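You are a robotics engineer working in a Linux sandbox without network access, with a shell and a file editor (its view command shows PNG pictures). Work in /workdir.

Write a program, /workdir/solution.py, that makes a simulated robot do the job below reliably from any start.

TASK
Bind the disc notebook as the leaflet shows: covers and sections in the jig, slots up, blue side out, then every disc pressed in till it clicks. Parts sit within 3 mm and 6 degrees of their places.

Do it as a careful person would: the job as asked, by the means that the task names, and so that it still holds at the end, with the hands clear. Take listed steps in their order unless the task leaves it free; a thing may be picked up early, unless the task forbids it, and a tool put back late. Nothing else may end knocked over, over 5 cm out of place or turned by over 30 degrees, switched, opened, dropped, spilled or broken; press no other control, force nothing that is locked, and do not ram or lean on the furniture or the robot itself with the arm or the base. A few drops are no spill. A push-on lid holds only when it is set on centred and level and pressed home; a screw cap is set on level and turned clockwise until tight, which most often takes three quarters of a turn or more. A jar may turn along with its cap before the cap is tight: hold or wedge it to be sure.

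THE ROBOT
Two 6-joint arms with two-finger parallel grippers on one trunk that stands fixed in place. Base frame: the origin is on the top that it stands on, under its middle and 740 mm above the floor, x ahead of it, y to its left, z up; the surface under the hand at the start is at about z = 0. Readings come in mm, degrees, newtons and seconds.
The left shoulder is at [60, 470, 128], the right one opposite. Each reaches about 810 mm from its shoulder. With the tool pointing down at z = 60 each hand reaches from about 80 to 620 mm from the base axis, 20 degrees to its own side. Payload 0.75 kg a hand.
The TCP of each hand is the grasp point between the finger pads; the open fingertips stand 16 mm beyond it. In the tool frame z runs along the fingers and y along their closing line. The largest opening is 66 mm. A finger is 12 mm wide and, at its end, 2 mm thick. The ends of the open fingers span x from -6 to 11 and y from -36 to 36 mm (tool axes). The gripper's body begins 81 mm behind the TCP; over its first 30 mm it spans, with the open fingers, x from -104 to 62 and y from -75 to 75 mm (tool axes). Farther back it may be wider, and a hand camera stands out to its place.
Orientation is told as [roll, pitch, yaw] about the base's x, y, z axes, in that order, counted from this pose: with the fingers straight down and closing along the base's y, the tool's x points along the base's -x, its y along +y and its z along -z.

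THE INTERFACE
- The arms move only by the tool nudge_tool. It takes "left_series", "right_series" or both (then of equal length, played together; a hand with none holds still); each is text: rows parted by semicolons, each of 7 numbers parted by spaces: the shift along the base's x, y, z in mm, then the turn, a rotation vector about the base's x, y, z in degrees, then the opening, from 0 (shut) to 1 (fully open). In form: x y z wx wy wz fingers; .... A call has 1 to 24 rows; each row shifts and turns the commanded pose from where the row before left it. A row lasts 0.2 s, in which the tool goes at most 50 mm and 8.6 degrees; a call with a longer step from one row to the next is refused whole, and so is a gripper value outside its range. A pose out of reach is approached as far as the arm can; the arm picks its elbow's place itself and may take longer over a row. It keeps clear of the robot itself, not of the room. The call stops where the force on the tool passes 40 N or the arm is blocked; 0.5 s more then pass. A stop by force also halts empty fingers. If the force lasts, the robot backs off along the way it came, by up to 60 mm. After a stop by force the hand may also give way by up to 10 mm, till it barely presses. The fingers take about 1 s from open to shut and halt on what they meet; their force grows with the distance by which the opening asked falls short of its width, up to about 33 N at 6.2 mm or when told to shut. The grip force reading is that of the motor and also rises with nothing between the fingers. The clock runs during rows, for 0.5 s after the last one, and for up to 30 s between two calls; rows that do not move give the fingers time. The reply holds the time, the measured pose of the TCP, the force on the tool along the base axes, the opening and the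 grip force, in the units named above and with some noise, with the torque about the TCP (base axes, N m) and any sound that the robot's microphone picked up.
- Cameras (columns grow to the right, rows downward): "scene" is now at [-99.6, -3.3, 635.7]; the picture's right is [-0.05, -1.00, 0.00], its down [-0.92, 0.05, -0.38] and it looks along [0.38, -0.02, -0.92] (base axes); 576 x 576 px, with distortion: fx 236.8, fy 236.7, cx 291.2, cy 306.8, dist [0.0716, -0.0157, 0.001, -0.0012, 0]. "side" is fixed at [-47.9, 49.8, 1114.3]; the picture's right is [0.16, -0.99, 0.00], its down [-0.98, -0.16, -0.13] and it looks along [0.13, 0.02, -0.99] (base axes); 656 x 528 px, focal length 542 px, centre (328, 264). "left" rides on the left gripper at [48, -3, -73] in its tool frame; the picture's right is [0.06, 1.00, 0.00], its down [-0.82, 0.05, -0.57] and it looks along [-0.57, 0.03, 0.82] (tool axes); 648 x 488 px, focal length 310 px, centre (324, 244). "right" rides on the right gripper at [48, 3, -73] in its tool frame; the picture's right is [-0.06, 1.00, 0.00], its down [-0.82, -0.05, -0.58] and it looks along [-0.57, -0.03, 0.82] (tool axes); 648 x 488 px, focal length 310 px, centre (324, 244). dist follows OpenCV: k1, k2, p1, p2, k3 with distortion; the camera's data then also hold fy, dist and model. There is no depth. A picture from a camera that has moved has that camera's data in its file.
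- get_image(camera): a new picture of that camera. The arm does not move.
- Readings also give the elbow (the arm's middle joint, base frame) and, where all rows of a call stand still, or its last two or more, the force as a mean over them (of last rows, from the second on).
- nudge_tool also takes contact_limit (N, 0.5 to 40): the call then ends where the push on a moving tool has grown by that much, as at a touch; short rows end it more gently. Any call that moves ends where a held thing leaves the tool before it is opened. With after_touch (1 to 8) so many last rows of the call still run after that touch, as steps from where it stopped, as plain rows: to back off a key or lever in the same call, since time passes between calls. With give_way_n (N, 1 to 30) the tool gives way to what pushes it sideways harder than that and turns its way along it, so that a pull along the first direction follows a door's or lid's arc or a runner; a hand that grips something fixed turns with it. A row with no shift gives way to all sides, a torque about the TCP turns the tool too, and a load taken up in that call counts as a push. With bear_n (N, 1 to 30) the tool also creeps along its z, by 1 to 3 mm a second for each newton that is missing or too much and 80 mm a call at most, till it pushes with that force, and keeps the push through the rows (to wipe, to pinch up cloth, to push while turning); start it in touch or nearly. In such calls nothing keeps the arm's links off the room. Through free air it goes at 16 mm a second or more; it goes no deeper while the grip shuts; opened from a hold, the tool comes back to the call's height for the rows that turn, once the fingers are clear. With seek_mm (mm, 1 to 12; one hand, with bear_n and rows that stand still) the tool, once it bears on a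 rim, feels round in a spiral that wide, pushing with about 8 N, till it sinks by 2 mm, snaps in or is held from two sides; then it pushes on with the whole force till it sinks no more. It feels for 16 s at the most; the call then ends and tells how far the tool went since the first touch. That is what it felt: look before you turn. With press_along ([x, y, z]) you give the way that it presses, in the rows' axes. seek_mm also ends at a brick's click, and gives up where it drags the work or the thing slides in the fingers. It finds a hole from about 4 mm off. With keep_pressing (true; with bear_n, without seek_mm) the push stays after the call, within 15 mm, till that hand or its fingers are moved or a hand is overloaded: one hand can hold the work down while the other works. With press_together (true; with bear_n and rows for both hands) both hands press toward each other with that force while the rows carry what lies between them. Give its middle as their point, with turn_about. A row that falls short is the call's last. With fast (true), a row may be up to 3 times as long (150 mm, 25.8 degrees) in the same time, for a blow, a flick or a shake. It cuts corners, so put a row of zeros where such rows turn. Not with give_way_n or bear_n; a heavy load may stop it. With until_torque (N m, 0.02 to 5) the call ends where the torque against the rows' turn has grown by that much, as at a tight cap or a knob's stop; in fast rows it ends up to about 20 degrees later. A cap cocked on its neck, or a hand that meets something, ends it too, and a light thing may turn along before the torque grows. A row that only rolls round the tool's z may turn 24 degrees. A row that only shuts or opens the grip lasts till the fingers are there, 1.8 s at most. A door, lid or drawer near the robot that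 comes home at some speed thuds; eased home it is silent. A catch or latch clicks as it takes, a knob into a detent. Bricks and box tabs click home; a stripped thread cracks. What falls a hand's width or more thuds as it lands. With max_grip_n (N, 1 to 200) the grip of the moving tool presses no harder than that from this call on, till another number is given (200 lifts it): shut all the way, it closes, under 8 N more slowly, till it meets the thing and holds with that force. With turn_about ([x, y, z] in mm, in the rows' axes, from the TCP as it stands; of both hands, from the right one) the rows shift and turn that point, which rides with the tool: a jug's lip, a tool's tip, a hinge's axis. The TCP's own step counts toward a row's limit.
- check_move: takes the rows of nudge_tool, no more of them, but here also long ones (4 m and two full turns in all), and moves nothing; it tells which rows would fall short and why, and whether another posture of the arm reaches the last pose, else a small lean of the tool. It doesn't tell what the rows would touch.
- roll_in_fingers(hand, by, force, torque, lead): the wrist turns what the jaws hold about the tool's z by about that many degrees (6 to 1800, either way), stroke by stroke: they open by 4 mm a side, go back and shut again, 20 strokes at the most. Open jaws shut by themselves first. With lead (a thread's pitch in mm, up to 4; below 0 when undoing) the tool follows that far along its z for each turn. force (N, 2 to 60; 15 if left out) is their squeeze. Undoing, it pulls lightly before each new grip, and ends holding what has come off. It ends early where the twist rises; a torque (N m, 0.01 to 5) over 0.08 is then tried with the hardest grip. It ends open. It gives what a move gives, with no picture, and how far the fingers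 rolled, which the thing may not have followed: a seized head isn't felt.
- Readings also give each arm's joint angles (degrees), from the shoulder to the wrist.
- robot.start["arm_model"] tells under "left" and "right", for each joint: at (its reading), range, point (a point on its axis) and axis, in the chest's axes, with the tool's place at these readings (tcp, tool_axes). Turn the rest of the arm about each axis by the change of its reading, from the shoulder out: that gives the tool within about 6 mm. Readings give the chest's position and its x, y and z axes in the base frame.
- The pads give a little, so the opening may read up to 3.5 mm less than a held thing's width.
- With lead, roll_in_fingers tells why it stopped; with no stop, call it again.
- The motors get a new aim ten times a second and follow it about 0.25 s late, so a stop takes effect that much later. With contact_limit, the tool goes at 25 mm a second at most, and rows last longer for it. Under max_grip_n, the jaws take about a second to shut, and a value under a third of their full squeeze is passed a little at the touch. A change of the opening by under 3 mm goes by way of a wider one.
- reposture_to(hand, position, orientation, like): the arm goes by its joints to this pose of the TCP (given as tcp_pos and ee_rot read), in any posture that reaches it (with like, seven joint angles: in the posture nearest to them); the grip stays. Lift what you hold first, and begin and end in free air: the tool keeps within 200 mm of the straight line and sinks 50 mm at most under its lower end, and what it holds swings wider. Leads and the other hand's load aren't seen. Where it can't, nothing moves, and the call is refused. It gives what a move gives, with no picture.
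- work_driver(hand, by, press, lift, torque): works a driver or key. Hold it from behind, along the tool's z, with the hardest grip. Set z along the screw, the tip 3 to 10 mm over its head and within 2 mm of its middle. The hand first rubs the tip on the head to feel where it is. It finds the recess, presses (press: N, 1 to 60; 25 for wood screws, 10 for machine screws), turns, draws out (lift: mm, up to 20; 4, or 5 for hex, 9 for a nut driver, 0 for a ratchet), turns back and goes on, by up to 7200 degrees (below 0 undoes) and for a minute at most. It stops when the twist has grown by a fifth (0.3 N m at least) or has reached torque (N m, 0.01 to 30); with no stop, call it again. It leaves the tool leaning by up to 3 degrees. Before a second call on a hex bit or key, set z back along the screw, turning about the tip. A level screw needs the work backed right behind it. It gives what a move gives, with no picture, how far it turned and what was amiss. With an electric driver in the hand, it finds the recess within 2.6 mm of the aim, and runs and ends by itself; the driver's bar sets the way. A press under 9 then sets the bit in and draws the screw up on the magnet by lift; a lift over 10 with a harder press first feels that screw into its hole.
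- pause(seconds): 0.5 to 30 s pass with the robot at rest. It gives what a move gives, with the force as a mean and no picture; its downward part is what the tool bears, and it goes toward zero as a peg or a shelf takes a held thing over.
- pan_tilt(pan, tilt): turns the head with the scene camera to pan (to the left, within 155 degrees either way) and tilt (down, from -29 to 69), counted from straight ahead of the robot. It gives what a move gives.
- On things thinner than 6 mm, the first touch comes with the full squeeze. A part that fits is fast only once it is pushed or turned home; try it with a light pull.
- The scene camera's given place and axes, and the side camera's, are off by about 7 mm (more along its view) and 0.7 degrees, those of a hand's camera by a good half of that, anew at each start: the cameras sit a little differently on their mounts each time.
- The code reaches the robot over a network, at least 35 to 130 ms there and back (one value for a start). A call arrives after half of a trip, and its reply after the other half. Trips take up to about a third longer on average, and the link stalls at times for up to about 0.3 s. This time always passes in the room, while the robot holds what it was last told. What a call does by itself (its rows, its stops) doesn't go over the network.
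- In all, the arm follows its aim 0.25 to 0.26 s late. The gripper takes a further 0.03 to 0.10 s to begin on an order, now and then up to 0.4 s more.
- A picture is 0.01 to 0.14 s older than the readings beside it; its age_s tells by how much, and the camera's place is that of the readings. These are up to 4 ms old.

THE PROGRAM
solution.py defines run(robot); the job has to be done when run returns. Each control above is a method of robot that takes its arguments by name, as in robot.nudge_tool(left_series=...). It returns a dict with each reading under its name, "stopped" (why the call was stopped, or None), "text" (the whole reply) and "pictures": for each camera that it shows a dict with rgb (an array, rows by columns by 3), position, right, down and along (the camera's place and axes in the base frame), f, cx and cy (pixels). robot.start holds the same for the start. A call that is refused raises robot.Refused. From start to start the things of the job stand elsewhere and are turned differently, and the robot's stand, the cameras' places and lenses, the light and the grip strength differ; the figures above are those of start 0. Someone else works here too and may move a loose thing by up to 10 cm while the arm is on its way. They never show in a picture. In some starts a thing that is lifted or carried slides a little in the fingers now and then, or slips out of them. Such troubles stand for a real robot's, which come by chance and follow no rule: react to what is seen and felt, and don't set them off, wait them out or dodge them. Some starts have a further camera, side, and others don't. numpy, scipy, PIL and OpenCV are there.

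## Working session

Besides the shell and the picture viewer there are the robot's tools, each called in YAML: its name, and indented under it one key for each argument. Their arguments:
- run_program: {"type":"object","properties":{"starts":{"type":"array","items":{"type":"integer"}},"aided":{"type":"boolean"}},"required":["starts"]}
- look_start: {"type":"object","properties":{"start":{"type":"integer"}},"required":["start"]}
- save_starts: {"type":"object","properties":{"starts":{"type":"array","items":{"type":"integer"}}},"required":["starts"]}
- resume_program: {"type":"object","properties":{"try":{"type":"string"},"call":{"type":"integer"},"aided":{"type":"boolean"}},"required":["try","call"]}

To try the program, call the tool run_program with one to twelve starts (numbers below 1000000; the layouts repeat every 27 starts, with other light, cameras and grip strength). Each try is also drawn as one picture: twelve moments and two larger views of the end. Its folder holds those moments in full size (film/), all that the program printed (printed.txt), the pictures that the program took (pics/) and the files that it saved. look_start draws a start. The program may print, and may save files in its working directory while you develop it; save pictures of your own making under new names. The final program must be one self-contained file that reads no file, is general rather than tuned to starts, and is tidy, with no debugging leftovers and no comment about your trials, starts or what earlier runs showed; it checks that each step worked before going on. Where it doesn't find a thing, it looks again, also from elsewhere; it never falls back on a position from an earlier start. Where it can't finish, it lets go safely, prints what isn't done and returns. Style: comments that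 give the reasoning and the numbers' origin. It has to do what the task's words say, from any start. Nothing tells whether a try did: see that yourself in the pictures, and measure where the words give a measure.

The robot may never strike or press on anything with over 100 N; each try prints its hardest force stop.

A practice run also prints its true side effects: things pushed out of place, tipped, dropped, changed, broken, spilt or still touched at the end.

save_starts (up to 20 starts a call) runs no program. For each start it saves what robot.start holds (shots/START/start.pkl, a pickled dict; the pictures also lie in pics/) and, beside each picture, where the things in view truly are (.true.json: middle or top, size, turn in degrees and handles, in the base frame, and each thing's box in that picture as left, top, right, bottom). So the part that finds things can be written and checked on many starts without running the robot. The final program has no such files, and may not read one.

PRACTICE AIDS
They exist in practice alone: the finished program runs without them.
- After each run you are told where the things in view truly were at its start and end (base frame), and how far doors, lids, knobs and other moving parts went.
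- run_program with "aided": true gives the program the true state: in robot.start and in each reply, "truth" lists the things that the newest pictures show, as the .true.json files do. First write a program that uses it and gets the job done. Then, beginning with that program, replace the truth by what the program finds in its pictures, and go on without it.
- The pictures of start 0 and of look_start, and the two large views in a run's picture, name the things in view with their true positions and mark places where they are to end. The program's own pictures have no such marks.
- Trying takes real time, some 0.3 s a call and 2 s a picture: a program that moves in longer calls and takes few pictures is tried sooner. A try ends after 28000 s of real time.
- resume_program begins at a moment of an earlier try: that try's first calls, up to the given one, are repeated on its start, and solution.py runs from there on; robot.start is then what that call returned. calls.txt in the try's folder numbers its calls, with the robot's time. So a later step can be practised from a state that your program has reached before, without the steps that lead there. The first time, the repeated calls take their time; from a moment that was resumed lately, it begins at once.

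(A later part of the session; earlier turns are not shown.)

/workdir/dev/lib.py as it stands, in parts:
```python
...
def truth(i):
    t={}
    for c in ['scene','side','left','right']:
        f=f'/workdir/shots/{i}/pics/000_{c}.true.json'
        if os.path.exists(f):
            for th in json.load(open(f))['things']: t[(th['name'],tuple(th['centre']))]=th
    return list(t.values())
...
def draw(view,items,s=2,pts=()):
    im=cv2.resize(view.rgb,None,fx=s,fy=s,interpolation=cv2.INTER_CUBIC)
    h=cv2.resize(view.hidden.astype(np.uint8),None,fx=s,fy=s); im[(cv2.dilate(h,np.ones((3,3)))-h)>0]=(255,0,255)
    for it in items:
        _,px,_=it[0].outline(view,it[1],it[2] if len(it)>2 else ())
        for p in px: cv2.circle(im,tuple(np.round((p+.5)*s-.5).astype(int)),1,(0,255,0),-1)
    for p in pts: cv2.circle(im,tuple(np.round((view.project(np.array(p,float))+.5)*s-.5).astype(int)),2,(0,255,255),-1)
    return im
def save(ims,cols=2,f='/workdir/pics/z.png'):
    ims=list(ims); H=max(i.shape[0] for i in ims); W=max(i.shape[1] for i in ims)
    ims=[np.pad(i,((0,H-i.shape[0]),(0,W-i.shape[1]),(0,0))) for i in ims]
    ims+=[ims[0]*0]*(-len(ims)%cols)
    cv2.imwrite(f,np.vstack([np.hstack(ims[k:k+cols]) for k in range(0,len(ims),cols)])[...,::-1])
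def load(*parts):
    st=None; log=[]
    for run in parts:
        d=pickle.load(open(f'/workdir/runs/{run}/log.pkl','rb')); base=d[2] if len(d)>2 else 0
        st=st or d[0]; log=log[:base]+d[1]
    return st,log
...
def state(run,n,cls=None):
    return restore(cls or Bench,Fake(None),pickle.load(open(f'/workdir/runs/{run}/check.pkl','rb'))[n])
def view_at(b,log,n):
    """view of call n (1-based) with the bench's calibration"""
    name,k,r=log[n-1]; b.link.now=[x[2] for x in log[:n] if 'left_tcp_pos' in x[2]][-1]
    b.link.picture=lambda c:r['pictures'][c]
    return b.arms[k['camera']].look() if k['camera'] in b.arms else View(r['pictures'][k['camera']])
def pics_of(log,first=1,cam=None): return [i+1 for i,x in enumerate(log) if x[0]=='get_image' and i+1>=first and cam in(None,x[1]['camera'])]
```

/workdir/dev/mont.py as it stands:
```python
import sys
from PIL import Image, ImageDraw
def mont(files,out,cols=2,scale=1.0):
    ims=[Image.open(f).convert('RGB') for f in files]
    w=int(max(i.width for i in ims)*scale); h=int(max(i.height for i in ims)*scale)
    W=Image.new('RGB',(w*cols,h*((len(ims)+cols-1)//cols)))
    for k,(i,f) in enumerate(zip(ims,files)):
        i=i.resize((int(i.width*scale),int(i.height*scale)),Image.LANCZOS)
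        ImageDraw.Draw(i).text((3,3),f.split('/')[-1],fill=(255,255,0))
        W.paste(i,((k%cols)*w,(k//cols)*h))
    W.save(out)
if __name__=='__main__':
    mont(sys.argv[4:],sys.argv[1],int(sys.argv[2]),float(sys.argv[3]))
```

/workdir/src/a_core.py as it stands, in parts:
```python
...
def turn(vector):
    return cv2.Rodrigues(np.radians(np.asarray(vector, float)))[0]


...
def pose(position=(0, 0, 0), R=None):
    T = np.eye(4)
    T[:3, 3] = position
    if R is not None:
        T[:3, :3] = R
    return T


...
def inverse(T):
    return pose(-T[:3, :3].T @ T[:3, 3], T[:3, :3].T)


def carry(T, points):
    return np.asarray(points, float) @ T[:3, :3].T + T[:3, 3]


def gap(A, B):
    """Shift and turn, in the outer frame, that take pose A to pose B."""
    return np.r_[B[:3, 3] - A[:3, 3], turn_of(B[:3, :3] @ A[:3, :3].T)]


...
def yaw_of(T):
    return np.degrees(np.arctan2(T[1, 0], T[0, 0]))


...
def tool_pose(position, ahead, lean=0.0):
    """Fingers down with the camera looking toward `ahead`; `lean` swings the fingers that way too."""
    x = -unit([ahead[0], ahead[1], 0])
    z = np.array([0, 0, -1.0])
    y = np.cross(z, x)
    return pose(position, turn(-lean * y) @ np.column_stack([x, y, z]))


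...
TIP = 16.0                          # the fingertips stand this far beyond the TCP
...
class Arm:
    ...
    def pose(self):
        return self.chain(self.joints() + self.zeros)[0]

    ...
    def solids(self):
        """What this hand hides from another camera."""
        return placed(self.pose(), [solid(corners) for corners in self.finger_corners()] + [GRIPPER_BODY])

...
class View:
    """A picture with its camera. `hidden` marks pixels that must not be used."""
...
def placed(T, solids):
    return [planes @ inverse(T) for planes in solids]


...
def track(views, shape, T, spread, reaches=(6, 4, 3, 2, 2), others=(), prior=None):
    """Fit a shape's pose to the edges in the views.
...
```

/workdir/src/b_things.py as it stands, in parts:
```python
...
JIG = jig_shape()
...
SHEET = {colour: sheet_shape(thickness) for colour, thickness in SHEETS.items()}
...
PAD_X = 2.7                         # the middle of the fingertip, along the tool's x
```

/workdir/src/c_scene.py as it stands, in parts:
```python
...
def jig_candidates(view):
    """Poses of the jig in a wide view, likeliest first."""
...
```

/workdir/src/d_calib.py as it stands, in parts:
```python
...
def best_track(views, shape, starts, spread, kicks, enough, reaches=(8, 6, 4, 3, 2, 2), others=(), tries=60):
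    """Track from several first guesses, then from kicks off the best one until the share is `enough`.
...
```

```bash
cd /workdir; awk '/^def run\(robot\)/{f=1} f' runs/009_start0/solution.py | tail -n +7; echo -------; awk '/^def run\(robot\)/{f=1} f' runs/010_start0/solution.py | tail -n +7; cut -c1-200 runs/009_start0/printed.txt | head -120
```

```text
def locate(b,c,left):
    a=b.sheet_arm; views=[]
    for side in (18,-18):
        S=b.rack@pose((0,RACK_PITCH*b.bays[c],0))
        a.move(S@tool_pose((60,side,195),(-1,0))); views.append(a.look())
        b.rack,_,fit=find_rack(views[-1],left,b.bays,(b.rack,24,8)); note('rack',b.rack[:2,3],yaw_of(b.rack),fit)
    P={k:b.rack@pose((0,RACK_PITCH*b.bays[k],RACK_TOP)) for k in left}
    others=placed(b.rack,[RACK_BODY])+[s for k in left if k!=c for s in placed(P[k],SHEET[k].solids)]
    f=best_track(views,SHEET[c],[P[c]],(4,4,2,2,1,2),(3,3,1,1,0.3,1),0.85,others=others,tries=15)
    note(c,f.T[:3,3],yaw_of(f.T),gap(upright(0,0,0,yaw_of(f.T)),f.T)[3:],f.share)
    return f.T
def tr(b,name):
    for t in LOG[-1][2].get('truth',[]):
        if name in t['name']: note('   truth',t['name'],t['centre'],t['yaw'],t['tilt'],t['foot_top_z'])
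def main(robot):
    b=resumed(Bench,robot,'006_start0',46)
    for a in b.arms.values(): a.plan=a.joints(); a.slack=np.zeros(6); a.bias=a.aim-a.plan; a.band=np.array([0.25, 0.68, 0.42, 0.18, 0.16, 0.16])
    if b.rack[:3,0]@b.jig[:3,0]<0: b.rack=b.rack@upright(0,0,0,180); b.bays={c:-v for c,v in b.bays.items()}
    a,o=b.sheet_arm,b.disc_arm
    o.move(b.at_jig((-200,150,230),(200,-150),10),b.at_jig((-200,150,115),(200,-150),27)); note(gap(o.planned(),o.pose()),o.joints()); o.look()
    left=list(SHEETS); S=0; LEAN=15
    for c in list(SHEETS):
        t=SHEETS[c]; T=locate(b,c,left); T=upright(*T[:3,3],yaw_of(T)); depth=15
        def G(x=0,y=0,z=0): return pose((x,y,z))@tool_pose((0,0,-depth),(-1,0),LEAN)@pose((-PAD_X,0,-TIP))
        a.opening=36
        a.move(T@G(z=60)); a.settle(T@G(z=28),1.0); a.move(T@G(),step=10); note('at',gap(T@G(),a.pose()))
        note('grip',a.grip(0),a.reading('grip_force')); note(a.grip(0),a.reading('grip_force'))
        a.move(T@G(z=50),T@G(z=112),step=20); left.remove(c)
        def H(y,z,tilt=0): return b.jig@pose((0,y,z),turn((tilt,0,0)))@pose((0,0,100))@G()
        front=-12.4+S+t/2
        y0=front+(12 if S else 8)
        a.move(H(y0,124),step=25); a.settle(H(y0,120)); o.look(); tr(b,c); a.look()
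        a.move(H(y0,72),step=12); o.look()
        y1=min(front+4,11.5-t/2+1.5)
        a.settle(H(y1,70)); o.look()
        zr=8+(depth+3 if S else 2)
        a.move(H(y1,45),step=6,free=False,contact_limit=15); note('F',a.reading('contact_force'),gap(H(y1,45),a.pose()))
        a.move(H(y1,zr),step=6,free=False,contact_limit=15); note('F',a.reading('contact_force'),gap(H(y1,zr),a.pose()))
        g=H(front+(1 if S else 2.5),zr,1 if S else 3)
        a.move(g,step=2,free=False); note('F',a.reading('contact_force'),gap(g,a.pose())); o.look()
        a.grip(t+5); o.look(); tr(b,c)
        a.move(pose((0,0,25))@g,step=8); a.opening=66; a.move(pose((0,0,100))@g); o.look(); tr(b,'cover'); tr(b,'section')
        S+=t; checkpoint(b,c)
    a.move(b.at_jig((85,0,190),(-1,0))); a.look()
    checkpoint(b,'sheets')
-------
def tr(b,name,near=None):
    for t in LOG[-1][2].get('truth',[]):
        if name in t['name'] and (near is None or t['centre'][2]>near): note('   truth',t['name'],t['centre'],t['yaw'],t['tilt'],t['foot_top_z'])
def locate_disc(b,k,left):
    a=b.disc_arm; views=[]; S=b.stand@pose(POCKETS[k])
    s=np.sign(S[0,1])
    for side in (25,-25):
        S=b.stand@pose(POCKETS[k])
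        a.move(S@tool_pose((side,s*22,100),(0,s))); views.append(a.look())
        b.stand,fit=find_stand(views[-1],left,(b.stand,20,9)); note('stand',b.stand[:2,3],yaw_of(b.stand),fit)
    others=[s for j in left if j!=k for s in placed(b.stand@pose(POCKETS[j]),DISC.solids)]+placed(b.stand,[box((-85,85),(-62,62),(0,24))])
    f=best_track([v.redness() for v in views],DISC,[b.stand@pose(POCKETS[k])],(5,5,2,0.01,4,3),(2,2,1,0,2,1),0.85,others=others,tries=10)
    note(k,f.T[:3,3],yaw_of(f.T),gap(upright(0,0,0,yaw_of(f.T)),f.T)[3:],f.share); tr(b,'binding')
    return f.T,s
def main(robot):
    b=resumed(Bench,robot,'009_start0',212)
    o,a=b.sheet_arm,b.disc_arm
    o.opening=25
    def P(z): return b.at_jig((0,10,z),(0,-1))@pose((-PAD_X,0,-TIP))
    o.move(P(180)); o.settle(P(140))
    for z in (130,122,116,112,108):
        o.move(P(z),step=3,free=False); note(z,gap(P(z),o.pose())[:3],o.reading('contact_force'))
    a.look(); tr(b,'cover'); o.move(P(180)); o.opening=66
    o.move(b.at_jig((85,0,190),(-1,0))); o.look(); tr(b,'cover'); tr(b,'section')
    o.move(b.at_jig((240,150,200),(-200,-150),10),b.at_jig((240,150,115),(-200,-150),27)); o.look()
    a.move(shifted(a.planned(),np.array([0,0,60.])))
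    checkpoint(b,'pressed')
    left=list(range(7)); k=0
    T,s=locate_disc(b,k,left); T=upright(*T[:3,3],yaw_of(T))
    def G(z=0): return tool_pose((0,0,z-2),(0,s))@pose((-PAD_X,0,-TIP))
    a.opening=22; a.move(T@G(60)); a.settle(T@G(26)); a.look(); a.move(T@G(),step=8); note('at',gap(T@G(),a.pose()))
    note('grip',a.grip(0),a.reading('grip_force')); a.look()
    a.move(T@G(40),T@G(130),step=15)
    def H(z): return b.at_jig((75,0,z-2),(0,-1))@pose((-PAD_X,0,-TIP))
    a.move(H(170)); a.settle(H(140)); a.look(); tr(b,'binding',60); o.look(); checkpoint(b,'hover')
    for z in (132,129,126,123,120,117,114,111,108):
        a.move(H(z),step=3,free=False); note(z,(inverse(b.jig)@a.pose()@pose((PAD_X,0,TIP)))[:3,3]+(0,0,2),a.reading('contact_force'),a.reading('opening'))
        if z in (126,120,114,108): o.look(); tr(b,'binding',60)
    a.move(H(118),step=3,free=False); a.grip(16); a.move(H(170)); o.look(); tr(b,'binding',60); tr(b,'cover'); tr(b,'section')
[47] [ 1.08 -2.48  0.76  0.42 -0.65  0.93] [109.91 -34.64 146.86 -28.81  57.87  67.63]
[50] rack [ 95.40 206.20] 93.55 0.67
[52] rack [ 98.40 203.20] 93.85 0.72
[52] black [ 49.16 202.52 114.93] 93.93 [ 0.74 -1.25 -0.01] 0.7
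[56] at [-0.06  1.02  0.20 -0.02 -0.03 -0.09]
[57] grip 1.7 33.1
[58] 1.7 33.2
[64]    truth black back cover [207.0, -51.0, 167.0] -90.0 0 [117.0, 217.0]
[72] F [0.0, 0.3, 2.8] [-0.33  0.85  2.57 -0.08 -0.10 -0.13]
[73] F [0.4, 0.2, 10.6] [-0.16  0.81  4.83 -0.08 -0.18 -0.27]
[74] F [-4.8, 12.1, 1.3] [-0.58  0.88  4.66 -0.05 -0.28 -0.09]
[77]    truth black back cover [215.0, -50.0, 62.0] -91.0 3 [12.0, 112.0]
[80]    truth black back cover [215.0, -50.0, 62.0] -91.0 3 [12.0, 112.0]
[80]    truth blue front cover [140.0, 207.0, 62.0] -86.0 2 [12.0, 112.0]
[80]    truth yellow leaf section [94.0, 204.0, 62.0] -86.0 0 [12.0, 112.0]
[80]    truth white leaf section [184.0, 210.0, 62.0] -86.0 0 [12.0, 112.0]
[80]    truth pink leaf section [4.0, 198.0, 62.0] -86.0 0 [12.0, 112.0]
[80] CHECKPOINT black
[82] rack [ 98.40 202.80] 93.85 0.71
[84] rack [ 98.40 203.80] 94.25 0.55
[84] yellow [ 96.47 206.42 112.74] 93.94 [0.35 0.38 0.00] 0.89
[87] at [ 0.46  0.79 -0.11 -0.15 -0.21 -0.44]
[88] grip 5.4 33.2
[89] 5.4 32.8
[94]    truth yellow leaf section [199.0, -53.0, 170.0] -90.0 1 [119.0, 220.0]
[103] F [0.3, 1.1, 3.0] [ 0.47  2.24  1.48  0.31  0.10 -0.18]
[104] F [0.2, 1.2, 2.4] [ 0.58  2.07 -0.08  0.40  0.01  0.05]
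[105] F [-3.6, 9.8, -2.3] [-1.01  2.35 -0.22  0.28  0.37 -0.10]
[108]    truth yellow leaf section [208.0, -50.0, 62.0] -90.0 1 [12.0, 112.0]
[111]    truth black back cover [217.0, -50.0, 62.0] -90.0 6 [12.0, 112.0]
[111]    truth blue front cover [140.0, 207.0, 62.0] -86.0 2 [12.0, 112.0]
[111]    truth yellow leaf section [207.0, -50.0, 62.0] -90.0 0 [12.0, 112.0]
[111]    truth white leaf section [184.0, 210.0, 62.0] -86.0 0 [12.0, 112.0]
[111]    truth pink leaf section [4.0, 198.0, 62.0] -86.0 0 [12.0, 112.0]
[111] CHECKPOINT yellow
[113] rack [ 98.00 204.80] 93.55 0.44
[115] rack [ 94.60 203.60] 93.65 0.2
[115] white [185.81 213.55 111.79] 93.94 [0.22 0.26 0.00] 0.97
[118] at [-1.68  0.25 -1.49 -0.04  0.32 -0.20]
[119] grip 5.4 33.0
[120] 5.4 33.4
[126]    truth white leaf section [193.0, -51.0, 171.0] -90.0 1 [121.0, 221.0]
[135] F [-0.7, 0.1, 1.7] [-1.09  0.06  0.60  0.28  0.09 -0.09]
[136] F [0.8, 1.6, 4.0] [-1.07  0.27  1.62  0.19  0.09 -0.28]
[137] F [-3.3, 8.8, -2.4] [-2.07  0.24  0.65  0.07 -0.14  0.02]
[140]    truth white leaf section [200.0, -50.0, 62.0] -90.0 1 [12.0, 112.0]
[143]    truth black back cover [217.0, -50.0, 62.0] -90.0 7 [12.0, 112.0]
[143]    truth blue front cover [140.0, 207.0, 62.0] -86.0 1 [12.0, 112.0]
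[143]    truth yellow leaf section [213.0, -50.0, 62.0] -90.0 7 [12.0, 112.0]
[143]    truth white leaf section [201.0, -50.0, 62.0] -90.0 0 [12.0, 112.0]
[143]    truth pink leaf section [4.0, 198.0, 62.0] -86.0 0 [12.0, 112.0]
[143] CHECKPOINT white
[145] rack [ 99.20 209.80] 93.95 0.65
[147] rack [ 95.80 198.80] 94.55 0.66
[147] pink [  7.25 199.28 112.37] 93.91 [0.16 0.29 0.00] 0.92
[151] at [0.27 0.16 0.91 0.09 0.03 0.18]
[152] grip 5.4 32.9
[153] 5.4 33.0
[158]    truth pink leaf section [187.0, -51.0, 171.0] -90.0 0 [121.0, 222.0]
[167] F [0.8, 1.1, 3.1] [ 0.10  0.53  0.62 -0.03 -0.03 -0.08]
[168] F [1.2, 0.4, 1.4] [-0.10  0.75  0.15 -0.13 -0.02 -0.19]
[169] F [-2.8, 6.4, -0.4] [-1.93  0.00  0.23  0.35  0.26 -0.38]
[172]    truth pink leaf section [196.0, -50.0, 62.0] -90.0 1 [12.0, 112.0]
[175]    truth black back cover [217.0, -50.0, 62.0] -90.0 6 [12.0, 112.0]
[175]    truth blue front cover [140.0, 207.0, 62.0] -86.0 1 [12.0, 112.0]
[175]    truth yellow leaf section [213.0, -50.0, 62.0] -90.0 6 [12.0, 112.0]
[175]    truth white leaf section [207.0, -50.0, 62.0] -90.0 6 [12.0, 112.0]
[175]    truth pink leaf section [195.0, -50.0, 62.0] -90.0 0 [12.0, 112.0]
[175] CHECKPOINT pink
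[177] rack [ 99.20 207.60] 93.65 0.75
[179] rack [ 97.80 212.60] 93.95 0.46
[179] blue [143.66 210.11 111.62] 93.97 [-0.07  1.90  0.00] 0.81
[184] at [-0.22  0.61 -0.87 -0.06 -0.01  0.01]
[185] grip 1.7 32.8
[186] 1.7 33.1
[193]    truth blue front cover [183.0, -52.0, 172.0] -90.0 1 [121.0, 223.0]
[202] F [1.2, 2.6, 4.1] [ 1.92  2.11  1.84  0.36 -0.01  0.03]
[203] F [1.6, 0.6, 6.4] [ 1.93  2.02  2.67  0.17 -0.11 -0.04]
[204] F [-3.8, 11.1, 1.5] [ 0.05  1.99  2.16  0.14  0.05 -0.04]
[207]    truth blue front cover [195.0, -51.0, 81.0] -90.0 1 [30.0, 131.0]
[210]    truth black back cover [217.0, -50.0, 62.0] -90.0 5 [12.0, 112.0]
[210]    truth blue front cover [195.0, -51.0, 81.0] -90.0 1 [30.0, 131.0]
[210]    truth yellow leaf section [213.0, -50.0, 62.0] -90.0 5 [12.0, 112.0]
[210]    truth white leaf section [207.0, -50.0, 62.0] -90.0 5 [12.0, 112.0]
[210]    truth pink leaf section [201.0, -50.0, 62.0] -90.0 5 [12.0, 112.0]
[210] CHECKPOINT blue
[212] CHECKPOINT sheets
```

```bash
cd /workdir; cat dev/t_scene.py; python3 - <<'E'
exec(open('dev/lib.py').read())
out={}
for i in range(27):
    st=pickle.load(open(f'shots/{i}/start.pkl','rb'))
    T=truth(i)
    v=View(st['pictures']['scene']); j=jig_candidates(v)[0]
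    def g(n):
        t=[x for x in T if n in x['name']]
        return (*[int(c) for c in t[0]['centre'][:2]],int(t[0]['yaw'])) if t else None
    rest=[(x['name'][:12],*[int(c) for c in x['centre'][:2]],int(x['foot_top_z'][1]) if 'foot_top_z' in x else None) for x in T if not any(k in x['name'] for k in('cover','section','disc','rack')) and 'size' in x and x['centre'][2]>-50]
    out[i]=(j,g('yellow'),g('stand'),g('leaflet'))
    print(i,'jig',int(j[0,3]),int(j[1,3]),int(yaw_of(j)),'rack',g('yellow'),'stand',g('stand'),'leaf',g('leaflet'),rest,'side' in st['pictures'])
pickle.dump(out,open('dev/layouts.pkl','wb'))
E
```

```text
import sys,pickle,json,time,os
exec(''.join(open('/workdir/src/'+f).read() for f in('a_core.py','b_things.py','c_scene.py')))
np.set_printoptions(precision=1,suppress=True,linewidth=190)
def truth(i):
    t={}
    for c in ['scene','side','left','right']:
        f=f'/workdir/shots/{i}/pics/000_{c}.true.json'
        if os.path.exists(f):
            for th in json.load(open(f))['things']: t[(th['name'],tuple(th['centre']))]=th
    return list(t.values())
if __name__=='__main__':
  ims=[]
  for i in range(27):
    st=pickle.load(open(f'/workdir/shots/{i}/start.pkl','rb')); v=View(st['pictures']['scene']); t0=time.time()
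    c=jig_candidates(v); t1=time.time(); S,fit=find_stand(v,range(7)); t2=time.time()
    D=np.array([t['centre'] for t in truth(i) if t['name']=='binding disc']); P=carry(S,POCKETS)
    e=np.linalg.norm(P[:,None]-D[None],axis=2).min(1)
    print(i,c[0][:3,3],'%.1f'%yaw_of(c[0]),'%.2f %.2f'%(edge_evidence(v,JIG,c[0]),edge_evidence(v,JIG,c[1]) if len(c)>1 else 0),'stand %.2f err %.1f'%(fit,e.max()),'%.1fs %.1fs'%(t1-t0,t2-t1))
    im=cv2.resize(v.rgb,None,fx=2,fy=2,interpolation=cv2.INTER_CUBIC); _,px,_=JIG.outline(v,c[0])
    for p in px[::2]: im[int(p[1]*2+1),int(p[0]*2+1)]=(0,255,0)
    m=(px.mean(0)*2).astype(int); ims.append(im[m[1]-70:m[1]+70,m[0]-140:m[0]+140])
  ims+=[ims[0]*0]*3
  cv2.imwrite('/workdir/pics/z.png',np.vstack([np.hstack(ims[k:k+5]) for k in range(0,30,5)])[...,::-1])
0 jig 214 -45 90 rack (94, 204, -86) stand (82, -290, -111) leaf (472, -106, -105) [('pen pot', 560, 470, 98)] True
1 jig 146 -53 90 rack (82, 198, -61) stand (255, -329, -108) leaf None [('pen pot', 510, 470, 98), ('box lid', 510, -550, 81)] True
2 jig 164 0 89 rack (146, 268, -75) stand (92, -289, -96) leaf (422, 38, -93) [] True
3 jig 208 -50 89 rack (191, 229, -67) stand (96, -245, -72) leaf (393, -125, -97) [] True
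4 jig 201 -60 89 rack (116, 189, -58) stand (159, -310, -99) leaf (454, -97, -84) [] True
5 jig 160 9 90 rack (144, 265, -77) stand None leaf (407, 18, -91) [('pen pot', 510, 520, 98)] True
6 jig 210 -54 90 rack (154, 219, -91) stand (212, -310, -97) leaf (441, 47, -95) [] True
7 jig 214 -45 90 rack (211, 208, -92) stand (52, -193, -96) leaf (414, -153, -99) [('pen pot', 560, 470, 98)] True
8 jig 163 3 90 rack (141, 273, -88) stand None leaf (411, 89, -98) [('box lid', 510, -500, 81), ('clip box', 510, -500, 75)] True
9 jig 217 2 89 rack (108, 256, -95) stand (152, -295, -124) leaf (390, 74, -79) [] True
10 jig 207 -2 89 rack (168, 258, -89) stand (192, -251, -108) leaf (476, 7, -77) [] True
11 jig 152 6 90 rack (88, 229, -72) stand (137, -280, -66) leaf (391, -37, -82) [] True
12 jig 95 66 90 rack (103, -239, 97) stand (127, 302, 89) leaf None [] True
13 jig 209 -61 89 rack (139, 238, -79) stand (63, -191, -97) leaf (449, 36, -71) [] True
14 jig 208 -58 89 rack (165, 229, -106) stand (123, -309, -106) leaf (466, -146, -99) [] True
15 jig 201 -59 89 rack (125, 225, -82) stand (134, -291, -120) leaf (455, 17, -76) [] True
16 jig 206 -55 89 rack (204, 221, -101) stand (189, -300, -115) leaf (451, -52, -89) [] True
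17 jig 98 -48 89 rack (84, 211, -98) stand None leaf None [('pen pot', 460, 470, 98), ('box lid', 460, -550, 81), ('clip box', 460, -550, 75)] True
18 jig 213 -65 89 rack (114, 237, -74) stand (63, -266, -102) leaf (469, -119, -106) [] True
19 jig 210 -55 89 rack (147, 231, -64) stand (59, -282, -112) leaf (432, -33, -83) [] True
20 jig 210 -48 89 rack (158, 245, -88) stand (54, -181, -90) leaf (408, -107, -80) [('pen pot', 560, 470, 98)] True
21 jig 145 0 90 rack (117, 262, -83) stand (153, -303, -126) leaf (429, -28, -87) [] True
22 jig 160 -49 89 rack (81, 252, -101) stand (75, -289, -93) leaf (374, -106, -76) [] True
23 jig 219 -58 87 rack (104, 237, -59) stand (229, -287, -92) leaf (460, -167, -75) [] True
24 jig 207 -51 90 rack (91, 202, -81) stand (110, -248, -72) leaf (458, 18, -88) [] True
25 jig 163 8 90 rack (91, 266, -109) stand None leaf None [('box lid', 510, -500, 81), ('clip box', 510, -500, 75)] True
26 jig 208 -49 89 rack (190, 220, -98) stand (184, -285, -91) leaf (426, -99, -88) [] True
```

```bash
cd /workdir; python3 dev/mont.py pics/z.png 3 0.9 shots/17/pics/000_side.png shots/12/pics/000_side.png shots/1/pics/000_side.png shots/22/pics/000_side.png shots/25/pics/000_side.png shots/9/pics/000_side.png
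```

```text
(no output)
```

View /workdir/pics/z.png

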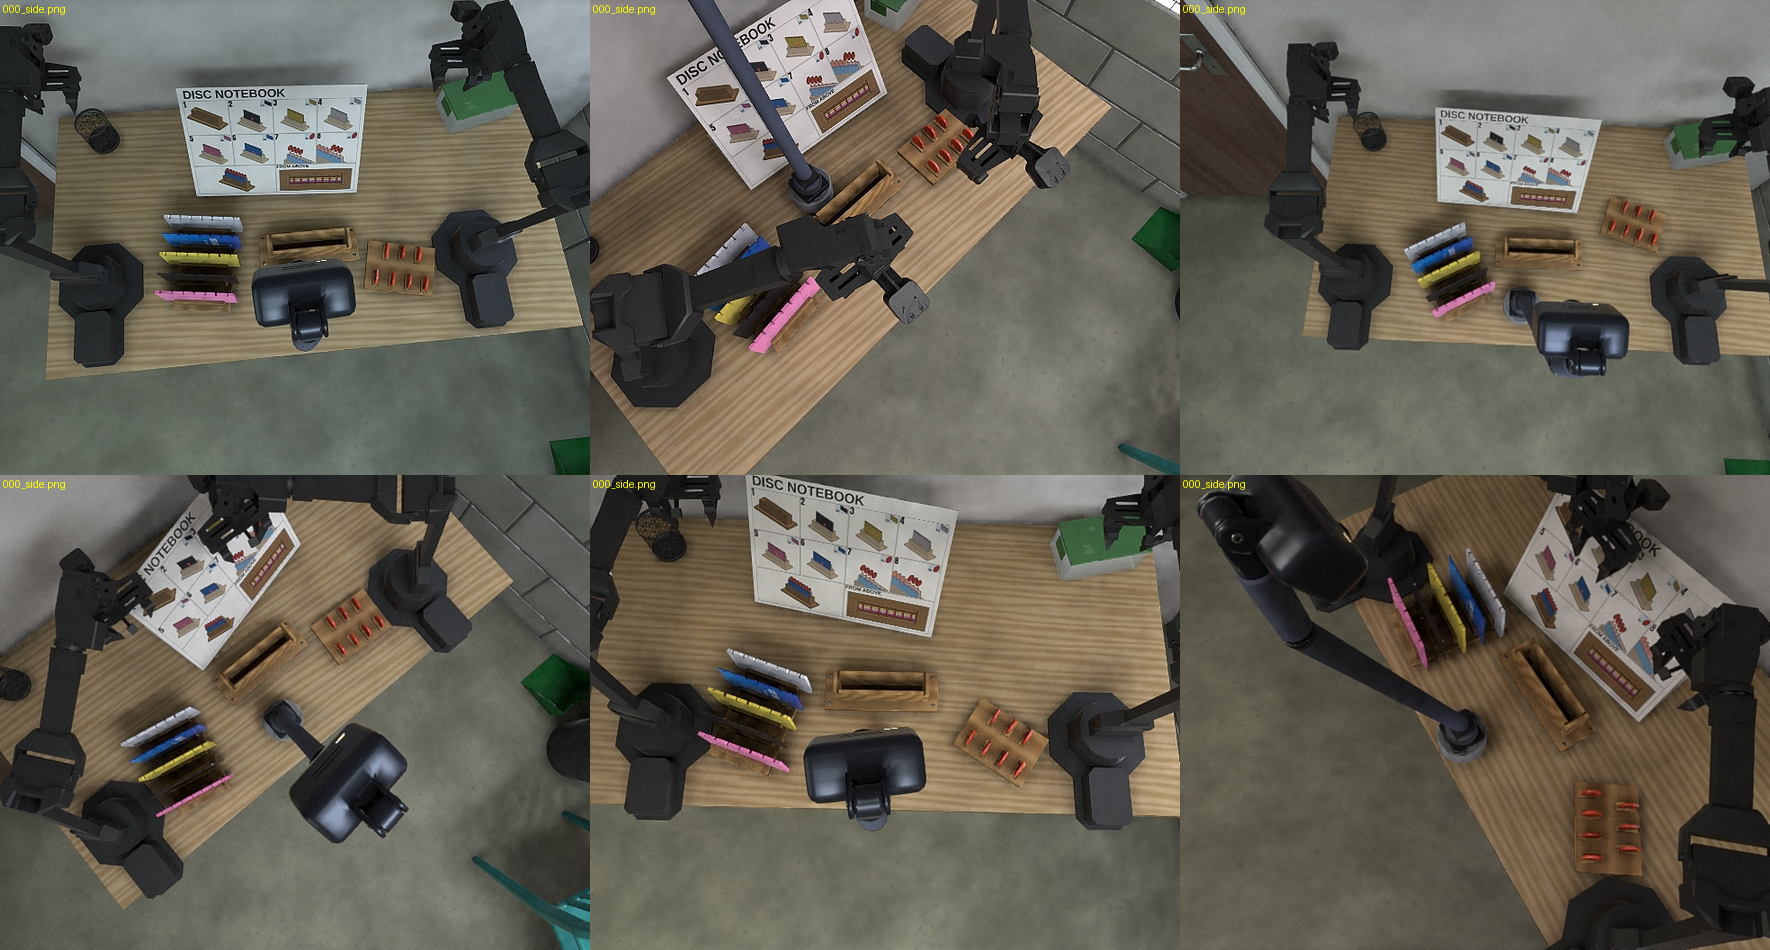

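```bash
cd /workdir; cat > dev/t_held.py <<'E'
exec(open('/workdir/dev/lib.py').read())
st,log=load('006_start0','009_start0')
b=state('009_start0',212)
print(pics_of(log,47))
a,o=b.sheet_arm,b.disc_arm
v=view_at(b,log,48); f=track([v],JIG,b.jig,(5,5,5,1.5,1.5,1.5),(8,6,4,3,2,2)); print(gap(b.jig,f.T),f.share)
fix=b.jig@inverse(f.T)
G=tool_pose((0,0,-15),(-1,0),15)@pose((-PAD_X,0,-TIP))
ims=[]
for c,n in (('black',64),('yellow',94),('white',126),('pink',158),('blue',193)):
    v1=view_at(b,log,n); v1.T=fix@v1.T; v2=view_at(b,log,n+1)
    T=a.pose()@inverse(G)
    hide=a.solids()[:2]+placed(b.jig,JIG.solids)
    t0=time.time()
    for vs in ([v1],[v2],[v1,v2]):
        f=best_track(vs,SHEET[c],[T],(4,2,4,2,4,2),(3,1,3,1,3,1),0.8,others=hide,tries=10)
        print(c,gap(np.eye(4),inverse(T)@f.T),round(f.share,2),carry(inverse(b.jig)@f.T,(0,0,-50)),np.sqrt(np.diag(f.covariance)))
    tt=[t for t in log[n-1][2]['truth'] if c in t['name']][0]; print('   true',-(tt['centre'][1]+50)*-1,204.7-tt['centre'][0],tt['centre'][2],time.time()-t0)
    g=track([v2],JIG,b.jig,(2,2,2,1,1,1),(4,3,2,2),others=hide[:2]+placed(f.T,SHEET[c].solids)); print('   jig in own',gap(b.jig,g.T),g.share)
    if c in('black','white','blue'): ims+=[draw(x,[(SHEET[c],f.T,hide),(JIG,b.jig)],1) for x in (v1,v2)]
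save(ims,2)
E
python3 dev/t_held.py
```

```text
[48, 50, 52, 64, 65, 67, 71, 75, 77, 80, 82, 84, 94, 95, 97, 102, 106, 108, 111, 113, 115, 126, 127, 129, 134, 138, 140, 143, 145, 147, 158, 159, 161, 166, 170, 172, 175, 177, 179, 193, 194, 196, 201, 205, 207, 210, 212]
[ 2.33  1.57 -0.90  0.05  0.08  0.44] 0.7911547911547911
black [-4.15  2.88 -4.94  0.28  0.03 -0.11] 0.8 [ -4.00  -0.82 164.69] [0.86 0.76 0.18 0.40 0.20 0.23]
black [-0.01  0.39  4.00 -0.14 -2.76  0.07] 0.93 [  2.57  -3.65 173.68] [4.00 0.23 2.77 0.16 3.36 0.28]
black [-0.65  0.59 -5.38  0.38 -0.36  2.74] 0.73 [ -0.19  -3.02 164.25] [0.45 0.14 0.19 0.44 0.18 0.16]
   true -1.0 -2.3000000000000114 167.0 0.24400830268859863
   jig in own [ 0.26 -0.03 -0.51 -0.09 -0.37  0.41] 0.44021739130434784
yellow [-5.71  2.94 -5.77 -0.11 -0.26 -0.03] 0.84 [ -5.41   7.16 163.70] [1.39 1.19 0.29 0.40 0.24 0.33]
yellow [ 0.00  0.22  3.32  0.05 -0.69  0.21] 1.0 [  0.72   4.61 172.78] [4.00 0.17 1.58 0.14 2.20 0.24]
yellow [-2.25 -0.48 -6.56  0.48  0.05  0.51] 0.83 [ -2.23   4.25 162.90] [0.23 0.07 0.19 0.10 0.19 0.07]
   true -3.0 5.699999999999989 170.0 0.16321825981140137
   jig in own [ 1.57  0.05 -0.55 -0.10  0.16  0.19] 0.6666666666666666
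white [-1.64  1.53 -3.04 -1.38 -1.55  0.59] 0.85 [ -0.52  10.64 166.77] [1.32 1.11 0.34 0.41 0.27 0.31]
white [ 0.00 -0.01  1.82 -0.29 -0.35  0.07] 1.0 [  0.05  10.06 171.60] [4.00 0.16 1.48 0.13 2.11 0.22]
white [ 0.11 -0.17 -1.53 -0.14 -0.04  0.42] 0.86 [ -0.10  10.02 168.25] [0.24 0.07 0.17 0.10 0.17 0.09]
   true -1.0 11.699999999999989 171.0 0.0344080924987793
   jig in own [-0.22 -2.21 -3.08  0.83  1.83  0.13] 0.6022727272727273
pink [-1.88  1.65 -4.48 -0.73 -1.33  0.37] 0.87 [ -1.01  17.30 167.22] [1.44 1.16 0.33 0.38 0.25 0.31]
pink [-0.02  0.29  5.69 -0.17 -2.66 -0.08] 0.95 [  2.08  16.43 177.41] [4.00 0.17 1.47 0.14 2.01 0.24]
pink [ 0.22 -0.18 -5.12 -0.54 -1.22  0.67] 0.81 [  1.00  15.63 166.57] [0.36 0.07 0.28 0.36 0.24 0.08]
   true -1.0 17.69999999999999 171.0 0.04876518249511719
   jig in own [ 0.64  0.40  0.75 -0.08 -0.45  0.17] 0.4666666666666667
blue [-4.17  2.13 -1.92 -0.87 -1.06  0.34] 0.88 [ -2.86  22.15 167.57] [1.50 1.20 0.33 0.40 0.26 0.32]
blue [ 0.05  0.40  7.30 -0.20 -5.18  0.12] 1.0 [  4.95  20.97 176.97] [4.00 0.20 2.51 0.16 3.21 0.26]
blue [-3.78  1.74 -2.01 -0.69 -0.99  0.38] 0.9 [ -2.54  21.91 167.47] [0.50 0.13 0.25 0.38 0.22 0.15]
   true -2.0 21.69999999999999 172.0 0.1837618350982666
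   jig in own [ 0.81 -0.24 -0.35 -0.08 -0.48 -0.05] 0.4382716049382716
```

View /workdir/pics/z.png

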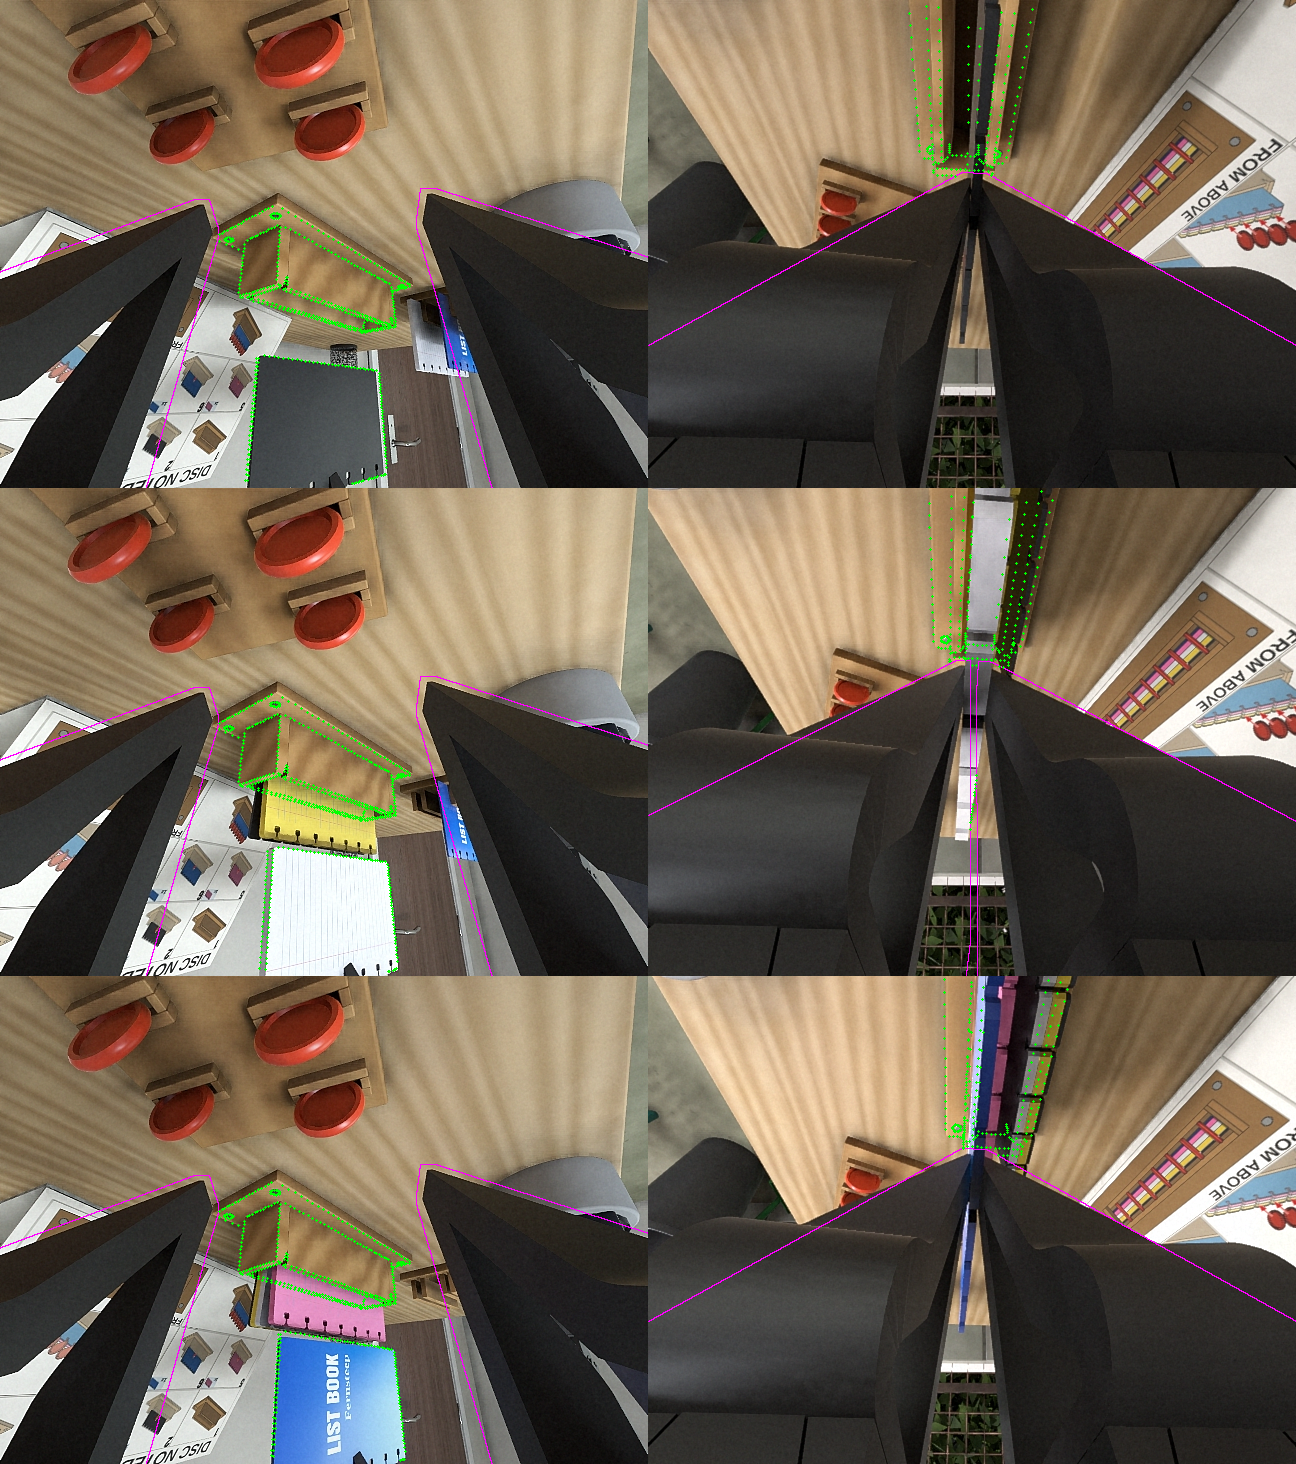

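```bash
cd /workdir; cat > dev/t_held.py <<'E'
exec(open('/workdir/dev/lib.py').read())
st,log=load('006_start0','009_start0')
b=state('009_start0',212)
a,o=b.sheet_arm,b.disc_arm
v=view_at(b,log,48); f=track([v],JIG,b.jig,(5,5,5,1.5,1.5,1.5),(8,6,4,3,2,2)); print(gap(b.jig,f.T),f.share, np.sqrt(np.diag(f.covariance)))
fix=b.jig@inverse(f.T)
ims=[]
for c,n in (('black',80),('yellow',111),('white',143),('pink',175),('black',64),('yellow',94),('yellow',97),('yellow',102),('white',126),('white',129)):
  for F in (np.eye(4),fix):
    v1=view_at(b,log,n); v1.T=F@v1.T
    tt=[t for t in log[n-1][2]['truth'] if c in t['name']][0]; p=np.array([tt['centre'][1]+50,204.7-tt['centre'][0],tt['centre'][2]])
    T=b.jig@pose(p,turn((tt['tilt'] if p[2]<70 else 0,0,0)))@pose((0,0,50))
    hide=a.solids()[:2]+placed(b.jig,JIG.solids)
    f=track([v1],SHEET[c],T,(4,1,4,1,2,1),(5,3,2,2),others=hide)
    print(c,n,p,carry(inverse(b.jig)@f.T,(0,0,-50))-p,round(f.share,2))
  if n in (111,94,97,126): 
    im=draw(v1,[(SHEET[c],T,hide),(JIG,b.jig)],4); ims.append(im[4*190:,4*200:4*430])
save(ims,2)
E
python3 dev/t_held.py
```

```text
[ 2.33  1.57 -0.90  0.05  0.08  0.44] 0.7911547911547911 [0.42 0.40 0.22 0.20 0.09 0.12]
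black 80 [  0.00 -10.30  62.00] [-1.82  0.07 -2.95] 0.9
black 80 [  0.00 -10.30  62.00] [-0.83  0.14 -2.51] 0.89
yellow 111 [ 0.00 -2.30 62.00] [-1.84  0.00 -1.71] 0.86
yellow 111 [ 0.00 -2.30 62.00] [-0.70  0.16 -1.31] 0.85
white 143 [ 0.00  3.70 62.00] [-2.50  0.48 -0.04] 0.74
white 143 [ 0.00  3.70 62.00] [-1.66  0.78 -0.21] 0.74
pink 175 [ 0.00  9.70 62.00] [0.93 0.40 0.75] 0.66
pink 175 [ 0.00  9.70 62.00] [-1.34  0.56  1.38] 0.84
black 64 [ -1.00  -2.30 167.00] [-2.45 -0.34 -3.15] 0.8
black 64 [ -1.00  -2.30 167.00] [-2.37  0.91 -2.33] 0.8
yellow 94 [ -3.00   5.70 170.00] [ 0.30  0.69 -3.12] 0.78
yellow 94 [ -3.00   5.70 170.00] [-1.75  0.89 -2.62] 0.98
yellow 97 [ -3.00   6.70 123.00] [-2.63 -0.15 -3.13] 0.99
yellow 97 [ -3.00   6.70 123.00] [-3.40  1.89 -2.24] 0.99
yellow 102 [ -3.00  -2.30 121.00] [-1.39  1.01 -3.21] 0.96
yellow 102 [ -3.00  -2.30 121.00] [-1.22  2.16 -2.26] 0.9
white 126 [ -1.00  11.70 171.00] [ 0.86  0.21 -2.76] 0.79
white 126 [ -1.00  11.70 171.00] [-1.08  0.24 -2.37] 1.0
white 129 [  0.00  11.70 123.00] [-2.56  0.27 -2.48] 1.0
white 129 [  0.00  11.70 123.00] [-3.27  2.27 -1.59] 1.0
```

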